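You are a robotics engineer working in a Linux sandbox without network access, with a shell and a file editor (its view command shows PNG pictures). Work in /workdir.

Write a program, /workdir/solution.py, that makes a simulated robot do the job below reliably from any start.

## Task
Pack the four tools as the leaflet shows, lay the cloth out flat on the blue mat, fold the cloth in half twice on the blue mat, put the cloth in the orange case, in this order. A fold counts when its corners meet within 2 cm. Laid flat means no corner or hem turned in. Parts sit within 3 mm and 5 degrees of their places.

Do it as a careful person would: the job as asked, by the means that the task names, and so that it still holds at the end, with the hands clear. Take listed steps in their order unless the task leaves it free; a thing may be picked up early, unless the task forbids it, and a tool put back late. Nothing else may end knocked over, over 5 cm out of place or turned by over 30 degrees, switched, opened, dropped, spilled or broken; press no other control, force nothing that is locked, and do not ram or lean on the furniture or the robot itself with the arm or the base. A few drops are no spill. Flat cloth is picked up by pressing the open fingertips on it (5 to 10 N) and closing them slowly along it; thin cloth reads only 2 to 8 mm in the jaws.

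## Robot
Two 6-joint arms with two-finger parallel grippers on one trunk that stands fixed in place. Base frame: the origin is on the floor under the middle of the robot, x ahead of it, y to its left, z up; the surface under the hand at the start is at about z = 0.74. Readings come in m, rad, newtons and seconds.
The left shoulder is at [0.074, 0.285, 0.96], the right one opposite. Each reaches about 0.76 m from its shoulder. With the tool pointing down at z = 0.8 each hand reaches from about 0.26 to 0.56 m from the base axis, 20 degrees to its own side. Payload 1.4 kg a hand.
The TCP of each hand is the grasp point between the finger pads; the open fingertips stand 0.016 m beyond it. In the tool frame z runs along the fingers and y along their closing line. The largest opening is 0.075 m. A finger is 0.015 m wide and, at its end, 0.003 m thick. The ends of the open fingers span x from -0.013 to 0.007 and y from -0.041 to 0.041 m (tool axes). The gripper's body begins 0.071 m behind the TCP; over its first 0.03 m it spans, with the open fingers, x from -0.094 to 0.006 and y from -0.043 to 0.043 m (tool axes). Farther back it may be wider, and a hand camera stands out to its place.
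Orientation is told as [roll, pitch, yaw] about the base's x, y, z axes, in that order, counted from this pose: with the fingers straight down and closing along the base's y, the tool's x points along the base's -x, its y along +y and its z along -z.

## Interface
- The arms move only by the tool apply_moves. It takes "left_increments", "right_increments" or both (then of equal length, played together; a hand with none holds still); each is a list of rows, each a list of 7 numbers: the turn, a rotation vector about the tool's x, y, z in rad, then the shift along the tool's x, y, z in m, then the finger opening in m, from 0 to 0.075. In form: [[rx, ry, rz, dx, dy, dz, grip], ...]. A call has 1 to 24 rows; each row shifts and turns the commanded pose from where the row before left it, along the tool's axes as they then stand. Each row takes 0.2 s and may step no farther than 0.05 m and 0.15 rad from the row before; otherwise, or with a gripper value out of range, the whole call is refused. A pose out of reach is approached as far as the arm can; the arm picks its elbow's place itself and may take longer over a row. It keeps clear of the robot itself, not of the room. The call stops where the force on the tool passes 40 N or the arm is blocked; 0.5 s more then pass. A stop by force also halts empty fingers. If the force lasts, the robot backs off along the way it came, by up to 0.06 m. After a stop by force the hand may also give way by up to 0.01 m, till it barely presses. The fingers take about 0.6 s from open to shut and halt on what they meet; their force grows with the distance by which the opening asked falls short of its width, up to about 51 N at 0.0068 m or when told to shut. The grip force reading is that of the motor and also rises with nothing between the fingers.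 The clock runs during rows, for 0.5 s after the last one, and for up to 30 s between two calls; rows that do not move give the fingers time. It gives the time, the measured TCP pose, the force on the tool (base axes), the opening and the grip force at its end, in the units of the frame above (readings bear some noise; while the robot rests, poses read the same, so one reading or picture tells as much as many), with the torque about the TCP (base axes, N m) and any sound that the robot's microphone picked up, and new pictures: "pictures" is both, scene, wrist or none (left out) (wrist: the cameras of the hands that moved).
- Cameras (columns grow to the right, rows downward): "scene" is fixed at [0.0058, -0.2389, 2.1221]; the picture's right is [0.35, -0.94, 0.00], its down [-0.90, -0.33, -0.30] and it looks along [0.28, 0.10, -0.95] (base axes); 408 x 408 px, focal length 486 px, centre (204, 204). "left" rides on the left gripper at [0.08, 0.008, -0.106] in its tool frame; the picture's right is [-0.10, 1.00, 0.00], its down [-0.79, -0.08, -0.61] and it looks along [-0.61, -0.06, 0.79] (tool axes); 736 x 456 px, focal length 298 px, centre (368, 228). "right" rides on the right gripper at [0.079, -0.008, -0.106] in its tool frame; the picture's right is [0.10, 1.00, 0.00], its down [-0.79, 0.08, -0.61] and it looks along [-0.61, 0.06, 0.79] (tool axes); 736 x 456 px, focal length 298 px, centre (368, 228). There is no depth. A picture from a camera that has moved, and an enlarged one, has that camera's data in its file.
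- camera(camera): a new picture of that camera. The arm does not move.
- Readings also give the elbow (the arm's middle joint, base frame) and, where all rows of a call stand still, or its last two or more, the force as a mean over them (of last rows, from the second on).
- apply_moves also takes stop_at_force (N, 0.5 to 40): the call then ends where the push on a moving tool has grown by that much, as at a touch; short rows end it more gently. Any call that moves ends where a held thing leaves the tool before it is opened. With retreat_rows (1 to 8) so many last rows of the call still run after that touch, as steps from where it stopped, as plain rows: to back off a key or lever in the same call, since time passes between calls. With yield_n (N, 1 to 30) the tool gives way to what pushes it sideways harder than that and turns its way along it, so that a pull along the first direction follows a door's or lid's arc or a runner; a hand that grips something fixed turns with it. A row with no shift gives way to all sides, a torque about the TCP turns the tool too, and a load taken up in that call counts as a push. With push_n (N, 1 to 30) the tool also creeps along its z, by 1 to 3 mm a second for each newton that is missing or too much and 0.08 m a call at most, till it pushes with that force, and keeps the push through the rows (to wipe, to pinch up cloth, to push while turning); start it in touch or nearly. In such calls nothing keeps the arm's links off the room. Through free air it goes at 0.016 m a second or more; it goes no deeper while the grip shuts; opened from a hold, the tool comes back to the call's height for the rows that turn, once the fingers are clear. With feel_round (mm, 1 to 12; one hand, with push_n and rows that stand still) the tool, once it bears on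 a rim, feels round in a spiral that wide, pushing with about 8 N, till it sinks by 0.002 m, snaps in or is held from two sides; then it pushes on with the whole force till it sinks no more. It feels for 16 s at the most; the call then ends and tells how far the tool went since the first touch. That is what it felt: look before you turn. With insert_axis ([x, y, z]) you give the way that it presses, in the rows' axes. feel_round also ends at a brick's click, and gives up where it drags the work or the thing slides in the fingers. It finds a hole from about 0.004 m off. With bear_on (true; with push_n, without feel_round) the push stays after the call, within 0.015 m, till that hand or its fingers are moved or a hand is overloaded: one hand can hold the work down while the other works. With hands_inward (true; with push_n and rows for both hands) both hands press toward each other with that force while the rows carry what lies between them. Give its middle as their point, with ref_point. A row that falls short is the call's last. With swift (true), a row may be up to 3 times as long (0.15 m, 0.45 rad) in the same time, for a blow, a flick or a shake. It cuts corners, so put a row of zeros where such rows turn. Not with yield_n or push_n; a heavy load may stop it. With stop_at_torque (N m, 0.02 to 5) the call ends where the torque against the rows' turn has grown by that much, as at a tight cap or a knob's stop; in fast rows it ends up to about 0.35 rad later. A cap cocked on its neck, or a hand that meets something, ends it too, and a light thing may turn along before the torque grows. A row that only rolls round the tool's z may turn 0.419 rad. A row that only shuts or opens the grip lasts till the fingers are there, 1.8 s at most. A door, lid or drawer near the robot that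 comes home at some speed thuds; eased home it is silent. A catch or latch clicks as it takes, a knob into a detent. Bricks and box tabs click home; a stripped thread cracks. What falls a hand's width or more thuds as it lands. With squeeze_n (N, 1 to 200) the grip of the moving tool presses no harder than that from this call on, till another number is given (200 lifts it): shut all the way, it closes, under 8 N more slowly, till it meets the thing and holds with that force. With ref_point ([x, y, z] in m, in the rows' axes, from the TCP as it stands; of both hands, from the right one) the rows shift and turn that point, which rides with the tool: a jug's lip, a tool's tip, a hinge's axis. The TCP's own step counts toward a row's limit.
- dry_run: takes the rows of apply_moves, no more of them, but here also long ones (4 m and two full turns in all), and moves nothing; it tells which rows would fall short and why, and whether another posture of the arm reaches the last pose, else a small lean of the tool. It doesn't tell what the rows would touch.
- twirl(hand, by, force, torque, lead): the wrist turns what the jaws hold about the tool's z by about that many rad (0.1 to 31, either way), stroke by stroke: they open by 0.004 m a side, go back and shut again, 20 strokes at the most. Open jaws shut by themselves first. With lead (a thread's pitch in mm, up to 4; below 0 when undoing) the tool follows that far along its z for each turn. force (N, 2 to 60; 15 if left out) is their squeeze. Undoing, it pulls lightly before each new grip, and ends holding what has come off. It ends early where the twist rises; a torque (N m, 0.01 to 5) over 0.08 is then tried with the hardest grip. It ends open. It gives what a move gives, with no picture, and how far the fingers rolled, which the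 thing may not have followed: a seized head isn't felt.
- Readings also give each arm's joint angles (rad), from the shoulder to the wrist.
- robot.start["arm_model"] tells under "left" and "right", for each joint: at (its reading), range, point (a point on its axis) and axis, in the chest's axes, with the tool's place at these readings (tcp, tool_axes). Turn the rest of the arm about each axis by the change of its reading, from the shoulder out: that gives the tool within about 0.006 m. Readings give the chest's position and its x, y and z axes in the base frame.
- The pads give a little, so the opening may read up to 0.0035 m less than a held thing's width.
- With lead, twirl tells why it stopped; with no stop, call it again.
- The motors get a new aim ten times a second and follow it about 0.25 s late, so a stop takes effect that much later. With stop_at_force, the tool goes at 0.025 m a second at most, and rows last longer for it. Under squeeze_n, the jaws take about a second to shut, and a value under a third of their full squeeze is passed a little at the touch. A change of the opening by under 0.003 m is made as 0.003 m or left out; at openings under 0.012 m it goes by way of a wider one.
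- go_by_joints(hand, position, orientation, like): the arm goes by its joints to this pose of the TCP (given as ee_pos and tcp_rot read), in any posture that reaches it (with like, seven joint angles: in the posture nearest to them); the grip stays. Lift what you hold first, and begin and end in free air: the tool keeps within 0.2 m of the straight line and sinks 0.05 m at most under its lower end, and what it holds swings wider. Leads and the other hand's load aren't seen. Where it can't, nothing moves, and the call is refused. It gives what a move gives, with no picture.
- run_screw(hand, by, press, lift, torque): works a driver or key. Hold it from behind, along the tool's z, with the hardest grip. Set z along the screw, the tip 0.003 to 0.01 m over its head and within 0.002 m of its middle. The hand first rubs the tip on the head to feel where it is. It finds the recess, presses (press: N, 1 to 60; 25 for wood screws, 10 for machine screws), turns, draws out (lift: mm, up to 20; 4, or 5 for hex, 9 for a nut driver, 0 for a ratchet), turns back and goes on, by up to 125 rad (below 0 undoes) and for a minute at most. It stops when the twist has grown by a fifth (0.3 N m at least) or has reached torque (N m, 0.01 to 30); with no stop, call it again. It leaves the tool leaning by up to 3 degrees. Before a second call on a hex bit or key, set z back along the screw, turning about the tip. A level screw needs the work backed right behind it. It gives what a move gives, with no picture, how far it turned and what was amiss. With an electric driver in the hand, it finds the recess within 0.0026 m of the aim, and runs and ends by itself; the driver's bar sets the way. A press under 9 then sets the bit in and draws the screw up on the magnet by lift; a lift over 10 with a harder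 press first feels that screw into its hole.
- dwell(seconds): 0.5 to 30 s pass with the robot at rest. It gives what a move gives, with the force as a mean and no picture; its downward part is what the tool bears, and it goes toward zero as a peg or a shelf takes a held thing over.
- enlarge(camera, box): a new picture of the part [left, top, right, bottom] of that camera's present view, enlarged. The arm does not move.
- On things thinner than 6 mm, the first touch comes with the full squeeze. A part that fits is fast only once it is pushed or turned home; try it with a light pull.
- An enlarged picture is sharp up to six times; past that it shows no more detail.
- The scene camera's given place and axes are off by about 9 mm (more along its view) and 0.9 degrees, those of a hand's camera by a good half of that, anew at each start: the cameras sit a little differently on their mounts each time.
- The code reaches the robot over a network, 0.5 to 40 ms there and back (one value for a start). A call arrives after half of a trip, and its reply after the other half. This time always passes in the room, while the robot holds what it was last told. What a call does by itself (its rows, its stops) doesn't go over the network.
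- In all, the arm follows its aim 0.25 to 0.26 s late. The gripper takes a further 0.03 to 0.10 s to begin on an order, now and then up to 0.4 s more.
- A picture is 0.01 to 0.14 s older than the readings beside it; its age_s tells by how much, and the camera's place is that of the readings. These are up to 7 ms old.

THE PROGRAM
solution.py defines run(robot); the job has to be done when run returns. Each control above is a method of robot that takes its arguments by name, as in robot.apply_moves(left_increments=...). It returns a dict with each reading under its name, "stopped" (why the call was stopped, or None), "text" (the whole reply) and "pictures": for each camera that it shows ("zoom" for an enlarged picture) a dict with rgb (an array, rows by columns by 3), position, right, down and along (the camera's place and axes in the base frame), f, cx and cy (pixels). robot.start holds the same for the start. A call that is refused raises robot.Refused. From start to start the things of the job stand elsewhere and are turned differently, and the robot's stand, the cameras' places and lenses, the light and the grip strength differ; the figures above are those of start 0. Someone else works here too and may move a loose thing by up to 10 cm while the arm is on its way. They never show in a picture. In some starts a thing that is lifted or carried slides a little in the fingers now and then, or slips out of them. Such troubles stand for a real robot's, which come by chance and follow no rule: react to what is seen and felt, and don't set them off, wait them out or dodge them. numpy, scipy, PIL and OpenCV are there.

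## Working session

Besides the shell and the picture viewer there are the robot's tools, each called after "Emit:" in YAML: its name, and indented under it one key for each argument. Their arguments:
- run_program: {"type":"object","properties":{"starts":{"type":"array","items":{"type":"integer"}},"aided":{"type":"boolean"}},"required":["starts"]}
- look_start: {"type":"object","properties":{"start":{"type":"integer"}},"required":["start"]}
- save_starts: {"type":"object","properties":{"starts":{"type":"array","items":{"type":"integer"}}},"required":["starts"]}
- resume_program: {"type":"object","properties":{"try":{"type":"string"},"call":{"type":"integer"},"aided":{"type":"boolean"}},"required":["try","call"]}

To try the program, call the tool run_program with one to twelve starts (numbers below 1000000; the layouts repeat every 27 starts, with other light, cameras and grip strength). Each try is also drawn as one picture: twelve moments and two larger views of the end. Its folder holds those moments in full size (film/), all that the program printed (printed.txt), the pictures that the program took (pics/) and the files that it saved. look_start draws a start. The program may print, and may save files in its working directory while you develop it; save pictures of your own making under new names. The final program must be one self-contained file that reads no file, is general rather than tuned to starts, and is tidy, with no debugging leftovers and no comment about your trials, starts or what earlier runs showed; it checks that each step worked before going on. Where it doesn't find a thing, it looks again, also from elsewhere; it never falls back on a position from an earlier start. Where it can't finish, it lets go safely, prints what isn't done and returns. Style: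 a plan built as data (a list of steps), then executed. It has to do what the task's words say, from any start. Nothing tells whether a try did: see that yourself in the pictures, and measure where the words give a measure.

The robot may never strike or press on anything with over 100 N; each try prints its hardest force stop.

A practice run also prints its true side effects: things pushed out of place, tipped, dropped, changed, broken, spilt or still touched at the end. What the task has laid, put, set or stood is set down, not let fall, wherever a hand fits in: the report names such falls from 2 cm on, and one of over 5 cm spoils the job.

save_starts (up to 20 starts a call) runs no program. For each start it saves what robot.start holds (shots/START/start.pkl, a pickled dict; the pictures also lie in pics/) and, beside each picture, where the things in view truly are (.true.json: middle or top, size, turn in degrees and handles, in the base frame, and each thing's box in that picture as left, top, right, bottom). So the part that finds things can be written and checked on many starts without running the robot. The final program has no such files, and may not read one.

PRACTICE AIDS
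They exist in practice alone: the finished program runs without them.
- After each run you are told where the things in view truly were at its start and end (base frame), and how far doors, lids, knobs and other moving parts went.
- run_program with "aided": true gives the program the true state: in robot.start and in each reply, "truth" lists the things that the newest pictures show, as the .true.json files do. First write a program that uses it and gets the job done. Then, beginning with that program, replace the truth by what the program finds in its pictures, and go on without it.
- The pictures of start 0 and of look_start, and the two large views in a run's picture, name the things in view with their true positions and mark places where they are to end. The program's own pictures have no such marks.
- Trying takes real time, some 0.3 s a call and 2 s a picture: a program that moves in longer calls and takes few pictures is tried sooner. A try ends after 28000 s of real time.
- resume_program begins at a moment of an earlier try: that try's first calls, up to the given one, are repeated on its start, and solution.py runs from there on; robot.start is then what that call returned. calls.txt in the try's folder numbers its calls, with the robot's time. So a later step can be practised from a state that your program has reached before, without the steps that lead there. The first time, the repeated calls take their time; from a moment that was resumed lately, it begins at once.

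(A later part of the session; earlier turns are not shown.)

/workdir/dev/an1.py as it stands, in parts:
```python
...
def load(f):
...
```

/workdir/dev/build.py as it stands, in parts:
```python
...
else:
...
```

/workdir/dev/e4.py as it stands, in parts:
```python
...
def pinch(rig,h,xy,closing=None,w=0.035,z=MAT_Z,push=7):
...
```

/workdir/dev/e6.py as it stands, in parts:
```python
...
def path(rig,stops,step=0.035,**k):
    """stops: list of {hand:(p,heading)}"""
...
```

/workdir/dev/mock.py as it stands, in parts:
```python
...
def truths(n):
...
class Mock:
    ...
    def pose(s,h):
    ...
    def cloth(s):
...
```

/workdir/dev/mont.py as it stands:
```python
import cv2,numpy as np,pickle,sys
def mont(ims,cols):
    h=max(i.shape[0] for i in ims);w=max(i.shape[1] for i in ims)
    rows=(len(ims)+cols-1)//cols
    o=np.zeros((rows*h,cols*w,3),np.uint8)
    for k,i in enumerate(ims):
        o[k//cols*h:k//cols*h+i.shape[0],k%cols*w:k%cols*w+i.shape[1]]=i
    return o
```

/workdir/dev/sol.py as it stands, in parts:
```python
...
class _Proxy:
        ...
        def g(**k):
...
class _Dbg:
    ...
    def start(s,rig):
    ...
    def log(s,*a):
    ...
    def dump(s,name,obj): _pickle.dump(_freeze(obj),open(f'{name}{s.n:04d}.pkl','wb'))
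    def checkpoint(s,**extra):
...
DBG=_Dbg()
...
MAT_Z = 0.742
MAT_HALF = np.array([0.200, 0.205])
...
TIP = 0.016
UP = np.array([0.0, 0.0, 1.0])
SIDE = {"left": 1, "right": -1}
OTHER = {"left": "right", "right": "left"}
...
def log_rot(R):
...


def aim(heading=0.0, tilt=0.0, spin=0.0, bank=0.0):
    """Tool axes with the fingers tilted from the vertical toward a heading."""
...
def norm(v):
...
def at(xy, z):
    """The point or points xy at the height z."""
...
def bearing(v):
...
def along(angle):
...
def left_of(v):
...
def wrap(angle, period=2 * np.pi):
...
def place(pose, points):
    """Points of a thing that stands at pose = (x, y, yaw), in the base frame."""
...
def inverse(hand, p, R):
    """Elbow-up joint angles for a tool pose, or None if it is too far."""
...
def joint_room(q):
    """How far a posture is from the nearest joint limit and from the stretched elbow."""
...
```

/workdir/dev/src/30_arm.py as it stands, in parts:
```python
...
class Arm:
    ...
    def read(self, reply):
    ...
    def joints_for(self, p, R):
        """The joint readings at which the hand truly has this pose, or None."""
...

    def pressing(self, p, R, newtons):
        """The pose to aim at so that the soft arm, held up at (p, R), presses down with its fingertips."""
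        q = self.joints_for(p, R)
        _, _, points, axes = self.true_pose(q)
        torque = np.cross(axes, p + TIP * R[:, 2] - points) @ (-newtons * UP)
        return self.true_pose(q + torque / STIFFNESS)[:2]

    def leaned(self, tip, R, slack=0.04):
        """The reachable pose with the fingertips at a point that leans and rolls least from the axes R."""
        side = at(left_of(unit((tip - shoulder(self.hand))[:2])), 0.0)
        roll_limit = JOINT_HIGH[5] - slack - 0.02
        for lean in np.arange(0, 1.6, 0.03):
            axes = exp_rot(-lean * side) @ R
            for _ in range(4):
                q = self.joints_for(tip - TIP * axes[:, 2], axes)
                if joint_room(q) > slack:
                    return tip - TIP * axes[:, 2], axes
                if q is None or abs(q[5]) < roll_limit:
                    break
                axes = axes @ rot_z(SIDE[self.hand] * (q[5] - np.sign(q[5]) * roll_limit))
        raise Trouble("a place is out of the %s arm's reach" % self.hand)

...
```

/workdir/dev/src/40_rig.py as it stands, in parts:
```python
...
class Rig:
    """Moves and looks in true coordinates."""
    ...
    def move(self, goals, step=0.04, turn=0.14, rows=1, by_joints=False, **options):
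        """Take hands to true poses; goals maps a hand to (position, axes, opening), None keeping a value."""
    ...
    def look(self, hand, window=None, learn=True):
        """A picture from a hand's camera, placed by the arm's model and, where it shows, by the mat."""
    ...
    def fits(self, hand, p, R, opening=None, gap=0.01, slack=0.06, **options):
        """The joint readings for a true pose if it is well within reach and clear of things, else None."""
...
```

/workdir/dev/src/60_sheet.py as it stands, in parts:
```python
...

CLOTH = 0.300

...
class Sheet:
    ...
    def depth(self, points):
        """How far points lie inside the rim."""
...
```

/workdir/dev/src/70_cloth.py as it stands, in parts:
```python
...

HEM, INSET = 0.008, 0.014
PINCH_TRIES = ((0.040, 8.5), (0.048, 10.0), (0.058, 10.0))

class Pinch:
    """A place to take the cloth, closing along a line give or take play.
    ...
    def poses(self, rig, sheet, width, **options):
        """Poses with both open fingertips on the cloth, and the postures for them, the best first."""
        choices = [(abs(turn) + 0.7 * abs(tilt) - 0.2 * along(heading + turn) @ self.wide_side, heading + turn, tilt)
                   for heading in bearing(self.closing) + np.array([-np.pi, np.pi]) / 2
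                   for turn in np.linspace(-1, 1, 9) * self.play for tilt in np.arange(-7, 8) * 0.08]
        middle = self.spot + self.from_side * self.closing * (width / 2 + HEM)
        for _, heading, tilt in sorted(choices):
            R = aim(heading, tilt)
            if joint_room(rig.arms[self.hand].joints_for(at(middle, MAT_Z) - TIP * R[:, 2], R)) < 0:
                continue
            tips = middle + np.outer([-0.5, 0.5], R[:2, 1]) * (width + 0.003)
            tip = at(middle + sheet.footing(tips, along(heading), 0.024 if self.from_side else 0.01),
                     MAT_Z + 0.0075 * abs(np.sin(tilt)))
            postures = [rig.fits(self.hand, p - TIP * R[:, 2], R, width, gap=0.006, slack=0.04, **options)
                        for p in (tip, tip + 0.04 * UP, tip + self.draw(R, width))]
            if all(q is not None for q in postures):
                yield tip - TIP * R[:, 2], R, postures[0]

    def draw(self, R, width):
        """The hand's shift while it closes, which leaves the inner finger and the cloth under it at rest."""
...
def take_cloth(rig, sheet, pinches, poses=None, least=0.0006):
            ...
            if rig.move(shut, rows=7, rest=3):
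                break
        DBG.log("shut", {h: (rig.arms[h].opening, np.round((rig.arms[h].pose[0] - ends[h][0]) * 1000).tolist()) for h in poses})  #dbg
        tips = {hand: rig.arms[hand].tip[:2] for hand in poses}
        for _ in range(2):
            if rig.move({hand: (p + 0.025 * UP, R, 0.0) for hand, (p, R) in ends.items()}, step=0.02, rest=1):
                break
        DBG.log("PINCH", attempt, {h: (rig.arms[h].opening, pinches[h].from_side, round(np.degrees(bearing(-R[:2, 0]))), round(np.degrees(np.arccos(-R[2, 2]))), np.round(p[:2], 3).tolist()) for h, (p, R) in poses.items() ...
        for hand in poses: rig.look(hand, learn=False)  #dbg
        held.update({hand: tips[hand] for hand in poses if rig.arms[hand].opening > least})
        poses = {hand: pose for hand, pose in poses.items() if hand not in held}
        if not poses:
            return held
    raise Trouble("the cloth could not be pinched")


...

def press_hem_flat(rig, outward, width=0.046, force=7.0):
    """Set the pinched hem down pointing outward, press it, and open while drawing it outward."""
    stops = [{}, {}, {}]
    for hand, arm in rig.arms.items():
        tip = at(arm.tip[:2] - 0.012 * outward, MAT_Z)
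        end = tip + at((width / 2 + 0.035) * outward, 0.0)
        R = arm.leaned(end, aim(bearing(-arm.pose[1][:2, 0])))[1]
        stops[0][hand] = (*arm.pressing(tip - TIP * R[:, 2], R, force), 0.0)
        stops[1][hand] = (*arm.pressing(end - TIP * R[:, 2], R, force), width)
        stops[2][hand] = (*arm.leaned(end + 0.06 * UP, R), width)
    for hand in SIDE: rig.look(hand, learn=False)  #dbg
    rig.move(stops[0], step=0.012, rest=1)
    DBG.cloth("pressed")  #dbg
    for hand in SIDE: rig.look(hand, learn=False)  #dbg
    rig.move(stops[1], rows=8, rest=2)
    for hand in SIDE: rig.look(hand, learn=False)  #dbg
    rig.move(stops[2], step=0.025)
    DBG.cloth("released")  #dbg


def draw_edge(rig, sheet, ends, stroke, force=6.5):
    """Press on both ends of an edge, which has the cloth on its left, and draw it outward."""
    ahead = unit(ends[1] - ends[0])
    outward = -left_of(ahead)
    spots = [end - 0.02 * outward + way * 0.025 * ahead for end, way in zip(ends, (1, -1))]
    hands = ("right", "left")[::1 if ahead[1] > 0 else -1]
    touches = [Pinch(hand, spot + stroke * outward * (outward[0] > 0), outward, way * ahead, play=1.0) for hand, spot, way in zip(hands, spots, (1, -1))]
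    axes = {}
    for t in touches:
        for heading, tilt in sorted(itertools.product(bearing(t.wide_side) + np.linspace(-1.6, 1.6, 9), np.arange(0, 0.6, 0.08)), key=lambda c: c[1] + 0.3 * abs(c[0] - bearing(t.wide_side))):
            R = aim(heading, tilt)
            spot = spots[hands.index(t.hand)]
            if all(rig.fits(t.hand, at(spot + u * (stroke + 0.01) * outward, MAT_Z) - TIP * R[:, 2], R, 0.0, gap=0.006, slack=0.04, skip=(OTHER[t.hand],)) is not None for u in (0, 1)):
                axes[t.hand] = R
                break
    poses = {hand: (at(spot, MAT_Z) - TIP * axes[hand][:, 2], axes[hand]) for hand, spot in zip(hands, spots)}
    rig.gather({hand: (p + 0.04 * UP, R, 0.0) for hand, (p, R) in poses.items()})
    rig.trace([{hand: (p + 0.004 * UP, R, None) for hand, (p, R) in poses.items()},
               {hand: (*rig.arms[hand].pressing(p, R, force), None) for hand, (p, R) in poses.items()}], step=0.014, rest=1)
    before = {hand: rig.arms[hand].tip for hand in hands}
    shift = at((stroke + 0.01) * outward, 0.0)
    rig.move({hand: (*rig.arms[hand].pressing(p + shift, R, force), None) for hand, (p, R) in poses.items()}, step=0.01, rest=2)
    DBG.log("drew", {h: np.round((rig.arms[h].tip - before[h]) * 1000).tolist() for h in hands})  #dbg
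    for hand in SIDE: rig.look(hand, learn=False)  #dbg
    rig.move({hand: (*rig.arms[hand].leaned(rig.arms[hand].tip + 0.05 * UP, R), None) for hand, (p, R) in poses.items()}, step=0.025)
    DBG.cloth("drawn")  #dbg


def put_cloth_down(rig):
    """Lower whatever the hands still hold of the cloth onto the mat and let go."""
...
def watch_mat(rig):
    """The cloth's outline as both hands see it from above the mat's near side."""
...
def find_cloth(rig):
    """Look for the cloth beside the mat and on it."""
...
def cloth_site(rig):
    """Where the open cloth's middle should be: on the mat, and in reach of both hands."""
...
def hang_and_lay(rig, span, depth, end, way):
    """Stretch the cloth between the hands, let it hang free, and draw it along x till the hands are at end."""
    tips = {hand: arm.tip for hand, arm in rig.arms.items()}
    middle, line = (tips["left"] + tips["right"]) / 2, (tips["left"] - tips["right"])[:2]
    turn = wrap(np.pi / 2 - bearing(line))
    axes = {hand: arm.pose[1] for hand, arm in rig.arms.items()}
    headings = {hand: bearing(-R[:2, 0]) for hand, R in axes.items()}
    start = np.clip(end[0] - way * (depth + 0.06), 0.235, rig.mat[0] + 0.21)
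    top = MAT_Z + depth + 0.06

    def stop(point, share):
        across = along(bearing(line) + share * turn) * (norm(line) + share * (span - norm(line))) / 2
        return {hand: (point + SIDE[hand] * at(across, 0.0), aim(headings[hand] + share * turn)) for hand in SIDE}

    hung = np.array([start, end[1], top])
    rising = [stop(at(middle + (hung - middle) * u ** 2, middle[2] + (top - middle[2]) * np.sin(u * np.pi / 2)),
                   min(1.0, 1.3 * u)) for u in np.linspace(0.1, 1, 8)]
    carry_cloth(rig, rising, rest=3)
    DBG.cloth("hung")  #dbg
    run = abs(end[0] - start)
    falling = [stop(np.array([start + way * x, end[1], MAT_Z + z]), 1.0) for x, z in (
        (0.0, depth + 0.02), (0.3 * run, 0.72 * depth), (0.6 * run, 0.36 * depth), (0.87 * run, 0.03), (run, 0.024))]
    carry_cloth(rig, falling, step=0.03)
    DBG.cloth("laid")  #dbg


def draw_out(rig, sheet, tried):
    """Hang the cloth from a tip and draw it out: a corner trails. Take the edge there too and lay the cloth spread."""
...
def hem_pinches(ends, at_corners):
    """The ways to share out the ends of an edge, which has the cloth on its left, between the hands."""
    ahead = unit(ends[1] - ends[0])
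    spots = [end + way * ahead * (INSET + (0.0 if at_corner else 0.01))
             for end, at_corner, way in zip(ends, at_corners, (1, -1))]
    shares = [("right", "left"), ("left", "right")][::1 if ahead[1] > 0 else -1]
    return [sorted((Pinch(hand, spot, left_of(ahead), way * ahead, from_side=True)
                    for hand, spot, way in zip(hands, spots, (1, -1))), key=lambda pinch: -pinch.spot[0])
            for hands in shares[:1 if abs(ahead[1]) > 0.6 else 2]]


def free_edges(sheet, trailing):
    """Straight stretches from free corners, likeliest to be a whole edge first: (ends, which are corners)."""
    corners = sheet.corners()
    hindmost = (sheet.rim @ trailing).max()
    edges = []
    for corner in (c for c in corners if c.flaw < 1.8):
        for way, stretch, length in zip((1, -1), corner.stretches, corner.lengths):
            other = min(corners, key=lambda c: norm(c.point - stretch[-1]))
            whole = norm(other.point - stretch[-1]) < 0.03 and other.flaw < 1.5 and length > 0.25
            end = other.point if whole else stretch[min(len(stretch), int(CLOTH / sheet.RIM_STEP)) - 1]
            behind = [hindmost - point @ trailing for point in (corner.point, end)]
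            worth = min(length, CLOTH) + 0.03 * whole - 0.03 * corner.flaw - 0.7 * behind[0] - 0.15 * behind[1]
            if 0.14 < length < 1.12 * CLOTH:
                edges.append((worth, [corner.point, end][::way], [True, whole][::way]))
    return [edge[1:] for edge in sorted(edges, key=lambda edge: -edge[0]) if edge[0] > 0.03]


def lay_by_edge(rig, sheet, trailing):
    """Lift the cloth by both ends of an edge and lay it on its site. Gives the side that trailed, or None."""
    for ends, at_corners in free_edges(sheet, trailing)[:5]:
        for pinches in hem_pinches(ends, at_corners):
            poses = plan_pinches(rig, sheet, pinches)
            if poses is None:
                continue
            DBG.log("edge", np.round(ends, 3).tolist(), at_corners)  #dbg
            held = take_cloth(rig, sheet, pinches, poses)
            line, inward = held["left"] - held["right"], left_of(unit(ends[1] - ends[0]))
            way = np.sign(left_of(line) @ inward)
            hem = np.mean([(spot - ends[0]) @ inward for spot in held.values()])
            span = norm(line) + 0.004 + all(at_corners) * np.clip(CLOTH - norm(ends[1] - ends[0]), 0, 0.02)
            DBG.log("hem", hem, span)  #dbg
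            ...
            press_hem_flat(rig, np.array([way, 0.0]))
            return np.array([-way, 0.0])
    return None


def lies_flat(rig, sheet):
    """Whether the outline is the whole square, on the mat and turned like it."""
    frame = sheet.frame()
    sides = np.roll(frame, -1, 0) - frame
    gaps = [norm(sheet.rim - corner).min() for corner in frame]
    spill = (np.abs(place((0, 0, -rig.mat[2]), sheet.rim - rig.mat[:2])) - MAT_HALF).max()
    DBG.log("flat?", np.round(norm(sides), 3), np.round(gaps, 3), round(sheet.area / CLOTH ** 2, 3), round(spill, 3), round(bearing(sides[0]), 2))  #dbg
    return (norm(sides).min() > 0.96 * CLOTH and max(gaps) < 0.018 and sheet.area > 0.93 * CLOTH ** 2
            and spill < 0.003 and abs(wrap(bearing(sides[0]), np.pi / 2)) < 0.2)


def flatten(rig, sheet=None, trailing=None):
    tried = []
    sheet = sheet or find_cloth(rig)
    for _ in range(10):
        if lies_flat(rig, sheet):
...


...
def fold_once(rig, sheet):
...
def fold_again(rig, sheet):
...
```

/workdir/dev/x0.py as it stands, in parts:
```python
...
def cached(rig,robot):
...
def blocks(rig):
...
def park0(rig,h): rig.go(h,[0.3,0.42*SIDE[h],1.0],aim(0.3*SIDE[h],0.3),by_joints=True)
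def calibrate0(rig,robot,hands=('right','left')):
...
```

View /workdir/dev/m1.png

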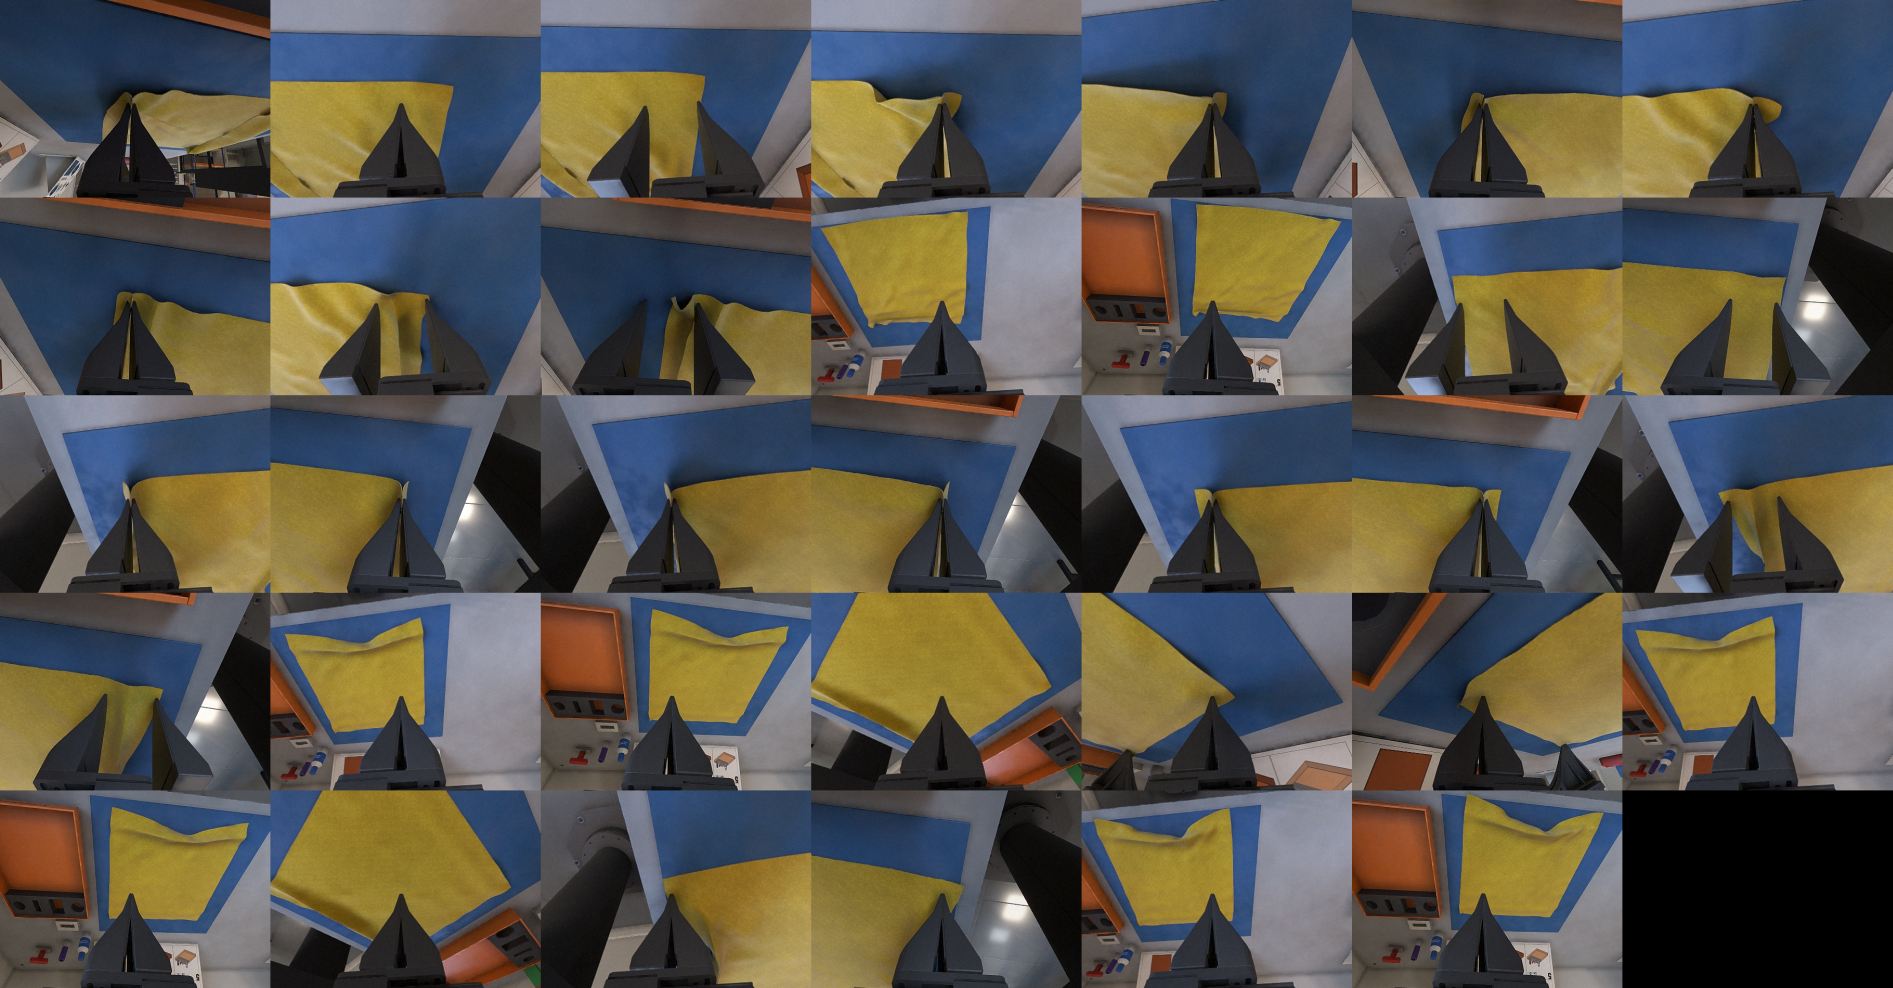

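```bash
cd /workdir/dev; python - <<'E'
s=open('src/30_arm.py').read()
s=s.replace('''    def pressing(self, p, R, newtons):
        """The pose to aim at so that the soft arm, held up at (p, R), presses down with its fingertips."""''','''    def pressing(self, p, R, newtons, sideways=(0.0, 0.0)):
        """The pose to aim at so that the soft arm, held up at (p, R), presses with its fingertips."""''')
s=s.replace("@ (-newtons * UP)","@ at(sideways, -newtons)")
open('src/30_arm.py','w').write(s)
s=open('src/60_sheet.py').read()
s=s.replace("CLOTH = 0.300","CLOTH = 0.308")
open('src/60_sheet.py','w').write(s)
s=open('src/70_cloth.py').read()
s=s.replace("HEM, INSET = 0.008, 0.014","HEM, INSET = 0.008, 0.014\nPHI = [0.0]")
s=s.replace("- 0.2 * along(heading + turn) @ self.wide_side","- 0.5 * along(heading) @ self.wide_side")
a=s.index('def press_hem_flat');b=s.index('def draw_edge')
s=s[:a]+'''def press_hem_flat(rig, way, width=0.046, force=6.0):
    """Set the pinched corners down pointing outward, press them, and open while drawing them outward."""
    stops = [{}, {}, {}]
    for hand, arm in rig.arms.items():
        outward = np.array([way * np.cos(PHI[0]), SIDE[hand] * np.sin(PHI[0])])
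        tip = at(arm.tip[:2] - 0.012 * outward + [0.015 * way * np.sin(PHI[0]) ** 2, 0], MAT_Z)
        end = tip + at((width / 2 + 0.015 + 0.01 * np.cos(PHI[0])) * outward, 0.0)
        heading = bearing(-arm.pose[1][:2, 0])
        heading += wrap(bearing(outward) + np.pi / 2 - heading, np.pi)
        tilts = (t for t in np.arange(0, 0.6, 0.04) for R in [aim(heading, t)]
                 if min(joint_room(arm.joints_for(x - TIP * R[:, 2], R)) for x in (tip, end)) > 0.04)
        tilt = next(tilts, None)
        R = arm.leaned(end, aim(heading))[1] if tilt is None else aim(heading, tilt)
        stops[0][hand] = (*arm.pressing(tip - TIP * R[:, 2], R, force), 0.0)
        stops[1][hand] = (*arm.pressing(end - TIP * R[:, 2], R, force, 2.0 * outward), width)
        stops[2][hand] = (*arm.leaned(end + 0.06 * UP, R), width)
    rig.move(stops[0], step=0.012, rest=1)
    DBG.cloth("pressed")  #dbg
    rig.move(stops[1], rows=8, rest=2)
    for hand in SIDE: rig.look(hand, learn=False)  #dbg
    rig.move(stops[2], step=0.025)
    DBG.cloth("released")  #dbg


'''+s[b:]
a=s.index('    spots = [end + way * ahead * (INSET');b=s.index('def free_edges')
s=s[:a]+'''    inward, c, s = left_of(ahead), np.cos(PHI[0]), np.sin(PHI[0])
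    spots = [end + way * ahead * (INSET * c * 0.8 + 0.003 * c * c + (0.0 if at_corner else 0.01)) + inward * (INSET * s * 0.8 + 0.003 * s * s)
             for end, at_corner, way in zip(ends, at_corners, (1, -1))]
    shares = [(("right", "left"), -1), (("left", "right"), 1)][::1 if ahead[1] > 0 else -1]
    return [sorted((Pinch(hand, spot, c * inward + s * way * ahead, facing * inward + 0.5 * way * ahead, from_side=True)
                    for hand, spot, way in zip(hands, spots, (1, -1))), key=lambda pinch: -pinch.spot[0])
            for hands, facing in shares[:1 if abs(ahead[1]) > 0.6 else 2]]


'''+s[b:]
a=s.index('            hem = np.mean([(spot');b=s.index('            return np.array([-way, 0.0])')
s=s[:a]+'''            hem = 0.015 + 0.033 * np.cos(PHI[0])
            span = norm(line) + 0.014 + all(at_corners) * np.clip(CLOTH - 0.005 - norm(ends[1] - ends[0]), 0, 0.02)
            DBG.log("hem", round(np.degrees(PHI[0])), way, round(span, 3))  #dbg
            hang_and_lay(rig, span, CLOTH - hem, cloth_site(rig) + [way * (CLOTH / 2 - hem - 0.012), 0], way)
            press_hem_flat(rig, way)
'''+s[b:]
s=s.replace("top = MAT_Z + depth + 0.06","top = MAT_Z + depth + 0.045")
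a=s.index('def lies_flat');b=s.index('def flatten')
s=s[:a]+'''def lies_flat(rig, sheet):
    """Whether the outline is the whole square, on the mat and turned like it."""
    frame = sheet.frame()
    sides = np.roll(frame, -1, 0) - frame
    gaps = [norm(sheet.rim - corner).min() for corner in frame]
    dents = [-sheet.depth(np.linspace(a, a + side, 21)[2:-2]).min() for a, side in zip(frame, sides)]
    spill = (np.abs(place((0, 0, -rig.mat[2]), sheet.rim - rig.mat[:2])) - MAT_HALF).max()
    DBG.log("flat?", np.round(norm(sides[:2]), 3), np.round(gaps, 3), np.round(dents, 3), round(sheet.area / CLOTH ** 2, 3), round(spill, 3), round(bearing(sides[0]), 2))  #dbg
    return (norm(sides).min() > 0.97 * CLOTH and max(gaps) < 0.02 and max(dents) < 0.02
            and sheet.area > 0.95 * CLOTH ** 2 and spill < 0.003 and abs(wrap(bearing(sides[0]), np.pi / 2)) < 0.2)


'''+s[b:]
s=s.replace("        for hand in poses: rig.look(hand, learn=False)  #dbg\n        held.update","        held.update")
open('src/70_cloth.py','w').write(s)
E
cat > e12.py <<'E'
def run(robot):
    rig=Rig(robot)
    if not cached(rig,robot): calibrate0(rig,robot)
    else: park0(rig,'left');park0(rig,'right')
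    blocks(rig)
    k=int(abs(robot.start['pictures']['scene']['position'][0])*1e4)
    tried=[];trailing=None;sheet=find_cloth(rig);flat=False
    for i in range(7):
        PHI[0]=np.radians([90,45,90,45,0,0][(k+(i//2 if k%2 else 0))%6 if i>1 else k%6])
        try:
            trailing = None if trailing is None else lay_by_edge(rig, sheet, trailing)
            if trailing is None: trailing = draw_out(rig, sheet, tried)
        except Trouble as trouble:
            DBG.log("TROUBLE", trouble);put_cloth_down(rig)
        sheet = watch_mat(rig);flat=lies_flat(rig,sheet);DBG.log('flat',flat)
        DBG.checkpoint(trailing=trailing)
        if flat and i>=3: break
    if sheet.area<0.92*CLOTH**2: return
    sheet=fold_once(rig,sheet);DBG.checkpoint()
    sheet=fold_again(rig,sheet);DBG.checkpoint()
E
python build.py x0.py e12.py && python mock.py 0 1 4 5 18 && grep -v "regis\|travel\|cloth\|press\|shut" /tmp/mock/dbg.txt | cut -c1-200
```

```text
0 sim 205 cpu 8
1 sim 294 cpu 6
4 sim 309 cpu 6
5 sim 208 cpu 10
18 sim 224 cpu 8
[29 37s 1r] viewpoint left [0.37 0.41 0.97] [-0.32  0.08 -0.04] 0.84
[31 39s 1r] viewpoint left [0.5  0.42 0.93] [ 1.04 -0.1   0.52] 1.0
[33 43s 1r] viewpoint left [0.53 0.49 0.89] [-0.59 -0.06 -0.85] 1.0
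[41 56s 1r] PINCH 0 {'left': (0.002, False, -64, 14, [0.572, 0.42])}
[44 67s 1r] viewpoint right [ 0.4  -0.05  0.88] [-0.15  0.19 -0.  ] 0.92
[46 70s 2r] viewpoint right [ 0.45 -0.07  0.98] [ 1.07 -0.18  0.87] 0.92
[53 85s 2r] PINCH 0 {'right': (0.002, False, -76, 9, [0.391, 0.047])}
[53 85s 2r] span 0.32555474616071406
[60 100s 2r] flat? [0.198 0.39 ] [0.001 0.136 0.137 0.001] [ 0.122  0.108  0.121 -0.   ] 0.423 0.03 0.0
[60 100s 2r] flat False
[61 100s 2r] checkpoint 61 trailing
[61 100s 2r] edge [[0.473, 0.1], [0.28, 0.294]] [True, np.False_]
[68 111s 3r] PINCH 0 {'right': (0.002, True, 90, 18, [0.432, 0.095]), 'left': (0.002, True, 0, 0, [0.289, 0.246])}
[68 111s 3r] hem 45 1.0 0.193
[68 111s 3r] tight -0.008 {'left': [0.294, 0.232, 0.829], 'right': [0.404, 0.09, 0.829]}
[68 111s 3r] tight -0.004 {'left': [0.298, 0.235, 0.886], 'right': [0.39, 0.077, 0.885]}
[68 111s 3r] tight -0.007 {'left': [0.299, 0.233, 0.938], 'right': [0.371, 0.062, 0.937]}
[68 111s 3r] tight -0.007 {'left': [0.297, 0.226, 0.984], 'right': [0.348, 0.044, 0.983]}
[69 116s 3r] tight 0.0 {'left': [0.324, 0.146, 0.952], 'right': [0.324, -0.046, 0.952]}
[69 116s 3r] tight 0.0 {'left': [0.413, 0.146, 0.855], 'right': [0.413, -0.046, 0.855]}
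[78 128s 3r] viewpoint left [0.48 0.08 0.89] [-1.44 -0.06 -0.85] 1.0
[80 132s 3r] flat? [0.3   0.299] [0.002 0.003 0.003 0.002] [-0.001  0.003  0.002  0.001] 0.947 -0.023 0.0
[80 132s 3r] flat False
[81 132s 3r] checkpoint 81 trailing
[81 132s 3r] edge [[0.285, 0.198], [0.285, -0.099]] [True, np.True_]
[87 142s 3r] PINCH 0 {'right': (0.002, True, 0, 0, [0.299, -0.071]), 'left': (0.002, True, 0, 0, [0.299, 0.17])}
[87 142s 3r] hem 90 -1.0 0.224
[97 158s 4r] flat? [0.3 0.3] [0.003 0.002 0.003 0.003] [0.002 0.002 0.002 0.001] 0.949 -0.006 0.0
[97 158s 4r] flat False
[98 158s 4r] checkpoint 98 trailing
[98 158s 4r] edge [[0.563, -0.101], [0.564, 0.196]] [np.True_, True]
[103 165s 4r] TROUBLE a pose is out of the right arm's reach
[112 174s 4r] flat? [0.149 0.15 ] [0.002 0.003 0.002 0.002] [ 0.001  0.002  0.001 -0.001] 0.238 0.203 0.0
[112 174s 4r] flat False
[113 174s 4r] checkpoint 113 trailing
[124 190s 7r] flat? [0.15  0.149] [0.002 0.003 0.002 0.003] [ 0.001  0.001 -0.     0.001] 0.236 0.203 0.0
[124 190s 7r] flat False
[125 191s 7r] checkpoint 125 trailing
[136 207s 7r] flat? [0.15  0.149] [0.002 0.003 0.002 0.003] [ 0.001  0.001 -0.     0.001] 0.236 0.203 0.0
[136 207s 7r] flat False
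[137 207s 7r] checkpoint 137 trailing
[148 223s 8r] flat? [0.151 0.15 ] [0.002 0.003 0.003 0.003] [-0.001  0.002  0.     0.   ] 0.238 0.204 -0.0
[148 223s 8r] flat False
[149 224s 8r] checkpoint 149 trailing
```

```bash
cd /workdir/dev; python - <<'E'
s=open('src/30_arm.py').read()
s=s.replace('''    def leaned(self''','''    def can_press(self, tip, R):
        p = tip - TIP * R[:, 2]
        return (joint_room(self.joints_for(p, R)) > 0.04
                and joint_room(self.joints_for(*self.pressing(p, R, 11.0))) > 0.02)

    def leaned(self''')
open('src/30_arm.py','w').write(s)
s=open('src/70_cloth.py').read()
s=s.replace('''            postures = [rig.fits(self.hand, p - TIP * R[:, 2], R, width, gap=0.006, slack=0.04, **options)
''','''            if not all(rig.arms[self.hand].can_press(p, R) for p in (tip, tip + self.draw(R, width))):
                continue
            postures = [rig.fits(self.hand, p - TIP * R[:, 2], R, width, gap=0.006, slack=0.04, **options)
''')
s=s.replace('''        tilts = (t for t in np.arange(0, 0.6, 0.04) for R in [aim(heading, t)]
                 if min(joint_room(arm.joints_for(x - TIP * R[:, 2], R)) for x in (tip, end)) > 0.04)
        tilt = next(tilts, None)
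        R = arm.leaned(end, aim(heading))[1] if tilt is None else aim(heading, tilt)
''','''        choices = [aim(heading, tilt) for tilt in sorted(np.arange(-7, 8) * 0.08, key=abs)]
        choices += [arm.leaned(end, aim(heading), slack)[1] for slack in (0.1, 0.2, 0.3)]
        R = next((R for R in choices if arm.can_press(tip, R) and arm.can_press(end + at(0.015 * outward, 0.0), R)
                  and rig.fits(hand, end - TIP * R[:, 2], R, width, gap=0.005, slack=0.0, skip=(OTHER[hand],)) is not None), choices[-1])
''')
open('src/70_cloth.py','w').write(s)
E
python build.py x0.py e12.py && for n in 0 1 4 5 18 9 7; do python mock.py $n && grep "TROUB\|Trace\|hem" /tmp/mock/dbg.txt | cut -c1-200; done; python - <<'E'
import sys;sys.path.insert(0,'/workdir/dev')
from mock import *
for n in range(27):
    T=truths(n);print(n,np.round(T['blue mat']['top'][:2],2),end='; ')
E
```

```text
0 sim 205 cpu 9
[65 102s 2r] hem 45 1.0 0.194
[65 102s 2r] TROUBLE no room to carry the cloth
[81 121s 3r] hem 0 1.0 0.126
[81 121s 3r] TROUBLE no room to carry the cloth
[94 136s 7r] TROUBLE no tip of the cloth is in reach
[108 153s 7r] TROUBLE no tip of the cloth is in reach
[122 171s 8r] TROUBLE no tip of the cloth is in reach
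[136 189s 9r] TROUBLE no tip of the cloth is in reach
1 sim 294 cpu 7
[67 110s 3r] hem 0 1.0 0.209
[84 135s 3r] hem 90 -1.0 0.225
[101 160s 4r] hem 90 1.0 0.227
[118 184s 4r] hem 45 -1.0 0.235
[135 208s 5r] hem 45 1.0 0.235
[152 232s 5r] hem 90 -1.0 0.225
4 sim 306 cpu 6
[67 116s 2r] hem 0 1.0 0.22
[84 141s 3r] hem 0 -1.0 0.289
[101 167s 3r] hem 0 1.0 0.292
[118 192s 4r] hem 0 -1.0 0.289
[135 218s 4r] hem 0 1.0 0.292
[152 243s 5r] hem 0 -1.0 0.289
5 sim 208 cpu 11
[65 97s 3r] hem 45 1.0 0.184
[82 121s 3r] hem 90 -1.0 0.224
[100 145s 4r] TROUBLE a pose is out of the right arm's reach
[113 157s 8r] TROUBLE no tip of the cloth is in reach
[127 175s 10r] TROUBLE no tip of the cloth is in reach
[141 192s 11r] TROUBLE no tip of the cloth is in reach
18 sim 224 cpu 8
[68 111s 3r] hem 45 1.0 0.193
[87 142s 3r] hem 90 -1.0 0.224
[103 165s 4r] TROUBLE a pose is out of the right arm's reach
[114 177s 7r] TROUBLE no tip of the cloth is in reach
[126 193s 8r] TROUBLE no tip of the cloth is in reach
[138 209s 8r] TROUBLE no tip of the cloth is in reach
9 sim 230 cpu 12
[39 70s 2r] hem 90 1.0 0.154
[56 95s 3r] hem 90 -1.0 0.224
[76 125s 5r] hem 90 -1.0 0.218
[96 153s 7r] hem 90 -1.0 0.223
[116 183s 9r] hem 90 -1.0 0.215
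[136 211s 11r] hem 90 -1.0 0.219
7 sim 288 cpu 7
[66 105s 2r] hem 0 1.0 0.218
[83 129s 3r] hem 90 -1.0 0.225
[100 153s 3r] hem 90 1.0 0.227
[117 177s 4r] hem 45 -1.0 0.235
[136 202s 5r] hem 45 1.0 0.235
[153 225s 5r] hem 90 -1.0 0.225
0 [0.41 0.01]; 1 [0.41 0.06]; 2 [0.41 0.06]; 3 [0.36 0.11]; 4 [ 0.41 -0.04]; 5 [0.36 0.11]; 6 [0.41 0.01]; 7 [0.36 0.06]; 8 [ 0.36 -0.04]; 9 [0.36 0.11]; 10 [ 0.41 -0.04]; 11 [0.41 0.11]; 12 [0.36 0.06]; 13 [0.41 0.01]; 14 [0.36 0.01]; 15 [0.36 0.01]; 16 [0.41 0.01]; 17 [0.36 0.06]; 18 [0.46 0.06]; 19 [ 0.36 -0.09]; 20 [0.41 0.01]; 21 [0.46 0.06]; 22 [ 0.36 -0.09]; 23 [0.36 0.01]; 24 [0.36 0.06]; 25 [ 0.36 -0.04]; 26 [0.36 0.01]; 
```

```bash
cd /workdir/dev; sed -i 's/DBG.log("TROUBLE", trouble);/DBG.log("TROUBLE", trouble, where(trouble));/' e12.py; cat >> src/05_dbg.py <<'E'
def where(e):
    import traceback;return [f'{x.name}:{x.lineno}' for x in traceback.extract_tb(e.__traceback__)][1:]
E
python build.py x0.py e12.py && for n in 0 5 18; do python mock.py $n && grep "TROUB\|Trace\|hem\|PINCH\|tight\|edge" /tmp/mock/dbg.txt | head -14| cut -c1-200; done
```

```text
0 sim 205 cpu 10
[39 50s 1r] PINCH 0 {'left': (0.002, False, 58, 0, [0.421, 0.396])}
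[51 78s 2r] PINCH 0 {'right': (0.002, False, -64, 0, [0.401, 0.036])}
[59 93s 2r] edge [[0.281, -0.144], [0.472, 0.051]] [np.False_, True]
[65 102s 2r] PINCH 0 {'left': (0.002, True, -89, 0, [0.431, 0.05]), 'right': (0.002, True, 1, 9, [0.287, -0.096])}
[65 102s 2r] hem 45 1.0 0.194
[65 102s 2r] tight -0.014 {'left': [0.404, 0.058, 0.829], 'right': [0.294, -0.083, 0.829]}
[65 102s 2r] TROUBLE no room to carry the cloth ['lay_by_edge:1363', 'hang_and_lay:1271', 'carry_cloth:1117']
[75 112s 4r] edge [[0.484, 0.053], [0.484, 0.197]] [True, np.False_]
[81 121s 4r] PINCH 0 {'left': (0.002, True, -82, 14, [0.456, 0.176]), 'right': (0.002, True, -82, 32, [0.457, 0.058])}
[81 121s 4r] hem 0 1.0 0.126
[81 121s 4r] tight -0.033 {'left': [0.435, 0.171, 0.829], 'right': [0.435, 0.061, 0.829]}
[81 121s 4r] TROUBLE no room to carry the cloth ['lay_by_edge:1363', 'hang_and_lay:1271', 'carry_cloth:1117']
[94 136s 7r] TROUBLE no tip of the cloth is in reach ['draw_out:1291']
[108 153s 8r] TROUBLE no tip of the cloth is in reach ['draw_out:1291']
5 sim 208 cpu 12
[39 49s 1r] PINCH 0 {'left': (0.002, False, 61, 0, [0.298, 0.494])}
[51 74s 2r] PINCH 0 {'right': (0.002, False, -64, 0, [0.39, 0.097])}
[59 89s 3r] edge [[0.281, -0.045], [0.472, 0.149]] [np.False_, True]
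[65 97s 3r] PINCH 0 {'left': (0.002, True, -90, 0, [0.431, 0.148]), 'right': (0.002, True, -17, 18, [0.298, 0.002])}
[65 97s 3r] hem 45 1.0 0.184
[65 97s 3r] tight -0.001 {'left': [0.404, 0.155, 0.829], 'right': [0.304, 0.016, 0.829]}
[65 97s 3r] tight 0.001 {'left': [0.391, 0.161, 0.886], 'right': [0.307, 0.009, 0.886]}
[76 114s 3r] edge [[0.25, 0.221], [0.25, -0.074]] [np.True_, True]
[82 121s 3r] PINCH 0 {'right': (0.002, True, 0, 14, [0.268, -0.046]), 'left': (0.002, True, 0, 5, [0.265, 0.193])}
[82 121s 3r] hem 90 -1.0 0.224
[95 138s 4r] edge [[0.528, -0.076], [0.53, 0.22]] [np.True_, True]
[100 145s 4r] TROUBLE a pose is out of the right arm's reach ['lay_by_edge:1357', 'take_cloth:1098', 'move:710', 'curve:695']
[113 157s 9r] TROUBLE no tip of the cloth is in reach ['draw_out:1291']
[127 175s 10r] TROUBLE no tip of the cloth is in reach ['draw_out:1291']
18 sim 224 cpu 9
[41 56s 2r] PINCH 0 {'left': (0.002, False, -64, 14, [0.572, 0.42])}
[53 85s 2r] PINCH 0 {'right': (0.002, False, -76, 9, [0.391, 0.047])}
[61 100s 2r] edge [[0.473, 0.1], [0.28, 0.294]] [True, np.False_]
[68 111s 3r] PINCH 0 {'right': (0.002, True, 90, 18, [0.432, 0.095]), 'left': (0.002, True, 0, 0, [0.289, 0.246])}
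[68 111s 3r] hem 45 1.0 0.193
[68 111s 3r] tight -0.008 {'left': [0.294, 0.232, 0.829], 'right': [0.404, 0.09, 0.829]}
[68 111s 3r] tight -0.004 {'left': [0.298, 0.235, 0.886], 'right': [0.39, 0.077, 0.885]}
[68 111s 3r] tight -0.007 {'left': [0.299, 0.233, 0.938], 'right': [0.371, 0.062, 0.937]}
[68 111s 3r] tight -0.007 {'left': [0.297, 0.226, 0.984], 'right': [0.348, 0.044, 0.983]}
[69 116s 3r] tight 0.0 {'left': [0.324, 0.146, 0.952], 'right': [0.324, -0.046, 0.952]}
[69 116s 3r] tight 0.0 {'left': [0.413, 0.146, 0.855], 'right': [0.413, -0.046, 0.855]}
[81 132s 4r] edge [[0.284, 0.197], [0.284, -0.098]] [np.True_, True]
[87 142s 4r] PINCH 0 {'right': (0.002, True, 0, 0, [0.298, -0.07]), 'left': (0.002, True, 0, 0, [0.298, 0.169])}
[87 142s 4r] hem 90 -1.0 0.224
```

```bash
cd /workdir/dev; cat > e13.py <<'E'
def run(robot):
    rig=Rig(robot);g=np.random.default_rng(0);out=[]
    rig.move({h:(np.array([0.38,0.25*SIDE[h],0.92]),aim(),0.0) for h in SIDE},by_joints=True)
    while len(out)<260:
        mid=np.array([g.uniform(0.32,0.46),g.uniform(-0.05,0.1),g.choice([0.78,0.78,0.9,1.0])]);a=np.pi/2+g.uniform(-1,1)*g.uniform(0,1.2)
        Rs={h:aim(-SIDE[h]*g.uniform(-1.3,2.1),g.uniform(-0.4,0.7)*g.integers(2),0,g.uniform(-0.4,0.4)*g.integers(2)) for h in SIDE}
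        ds=np.linspace(0.34,0.064,24)
        P={h:[mid+SIDE[h]*at(along(a),0)*d/2 for d in ds] for h in SIDE}
        if min(joint_room(inverse(h,p,Rs[h])) for h in SIDE for p in P[h])<0.05: continue
        rows={}
        for h in SIDE:
            p,R=rig.arms[h].command;rows[h+'_increments']=[]
            for x in P[h]:
                rows[h+'_increments'].append([*map(float,log_rot(R.T@Rs[h])),*map(float,R.T@(x-p)),0.0]);p,R=x,Rs[h]
        try: r=robot.dry_run(**rows);out.append((P,Rs,r['text']))
        except robot.Refused as e: out.append((P,Rs,'REF'+str(e)))
    _pickle.dump(out,open('dry.pkl','wb'));print(out[0][2][:600])
E
python build.py x0.py e13.py
```

```text
(no output)
```

Emit:
run_program:
  starts: [21]
  aided: true

```text
start 21: the program ran to its end; ended at 4 s after 261 calls; force stops 0; side effects: none; picture: runs/020_start21/film.png
truly, at the start (base frame, m): screen spray middle [0.677, -0.191, 0.793], turned -82.0 degrees; module puller middle [0.771, -0.362, 0.772], turned -9.0 degrees; dusting brush middle [0.511, -0.464, 0.785], turned 25.0 degrees; pocket torch middle [0.724, -0.267, 0.782], turned -36.0 degrees; cloth middle [0.405, 0.409, 0.759], its own corners [[0.278, 0.442, 0.745], [0.349, 0.39, 0.741], [0.469, 0.353, 0.741], [0.425, 0.484, 0.752]], 26% lying open; blue mat top [0.46, 0.06, 0.742], turned -90.0 degrees; orange case top [0.388, -0.275, 0.744], turned -90.0 degrees; service case middle [0.425, -0.275, 0.758], turned -90.0 degrees; brush holder middle [0.62, -0.245, 0.749], turned -90.0 degrees
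truly, at the end (base frame, m): screen spray middle [0.677, -0.191, 0.793], turned -82.0 degrees; module puller middle [0.771, -0.362, 0.772], turned -9.0 degrees; dusting brush middle [0.511, -0.464, 0.785], turned 25.0 degrees; pocket torch middle [0.724, -0.267, 0.782], turned -36.0 degrees; cloth middle [0.405, 0.409, 0.759], its own corners [[0.278, 0.442, 0.745], [0.349, 0.39, 0.741], [0.469, 0.353, 0.741], [0.425, 0.484, 0.752]], 26% lying open; blue mat top [0.46, 0.06, 0.742], turned -90.0 degrees; orange case top [0.388, -0.275, 0.744], turned -90.0 degrees; service case middle [0.425, -0.275, 0.758], turned -90.0 degrees; brush holder middle [0.62, -0.245, 0.749], turned -90.0 degrees; scrap tray middle [0.48, 0.645, 0.755], turned -90.0 degrees
every row is in reach
```

```bash
cd /workdir/dev; cat > q1.py <<'E'
from tools import *
D=pickle.load(open('../runs/020_start21/dry.pkl','rb'))
for d in D[:6]: print(d[2][:330].replace('\n',' | '));print()
import collections
print(collections.Counter(re.sub(r'[\d.]+','',d[2])[:70] for d in D).most_common(8))
E
python q1.py
```

```text
every row is in reach

left hand would fall short: row 11 (row 11: the arm would meet the other arm; short by 0.005 m and 0.0 rad; another posture of the arm reaches the last pose)

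every row is in reach

every row is in reach

every row is in reach

left hand would fall short: row 13 (row 13: the arm would meet the other arm; short by 0.006 m and 0.0 rad; another posture of the arm reaches the last pose)

[('every row is in reach', 180), ('left hand would fall short: row  (row : the arm would meet the other a', 61), ('right hand would fall short: row  (row : the arm would meet the other ', 13), ('left hand would fall short: row ,  (row : the arm would meet the other', 2), ('left hand would fall short: row , , , , , , , , , , , , , , , , , , , ', 1), ('left hand would fall short: row , ,  (row : the arm would meet the oth', 1), ('right hand would fall short: row , , , , , , , , , , , ,  (row : the a', 1), ('right hand would fall short: row , , , , , ,  (row : the arm would mee', 1)]
```

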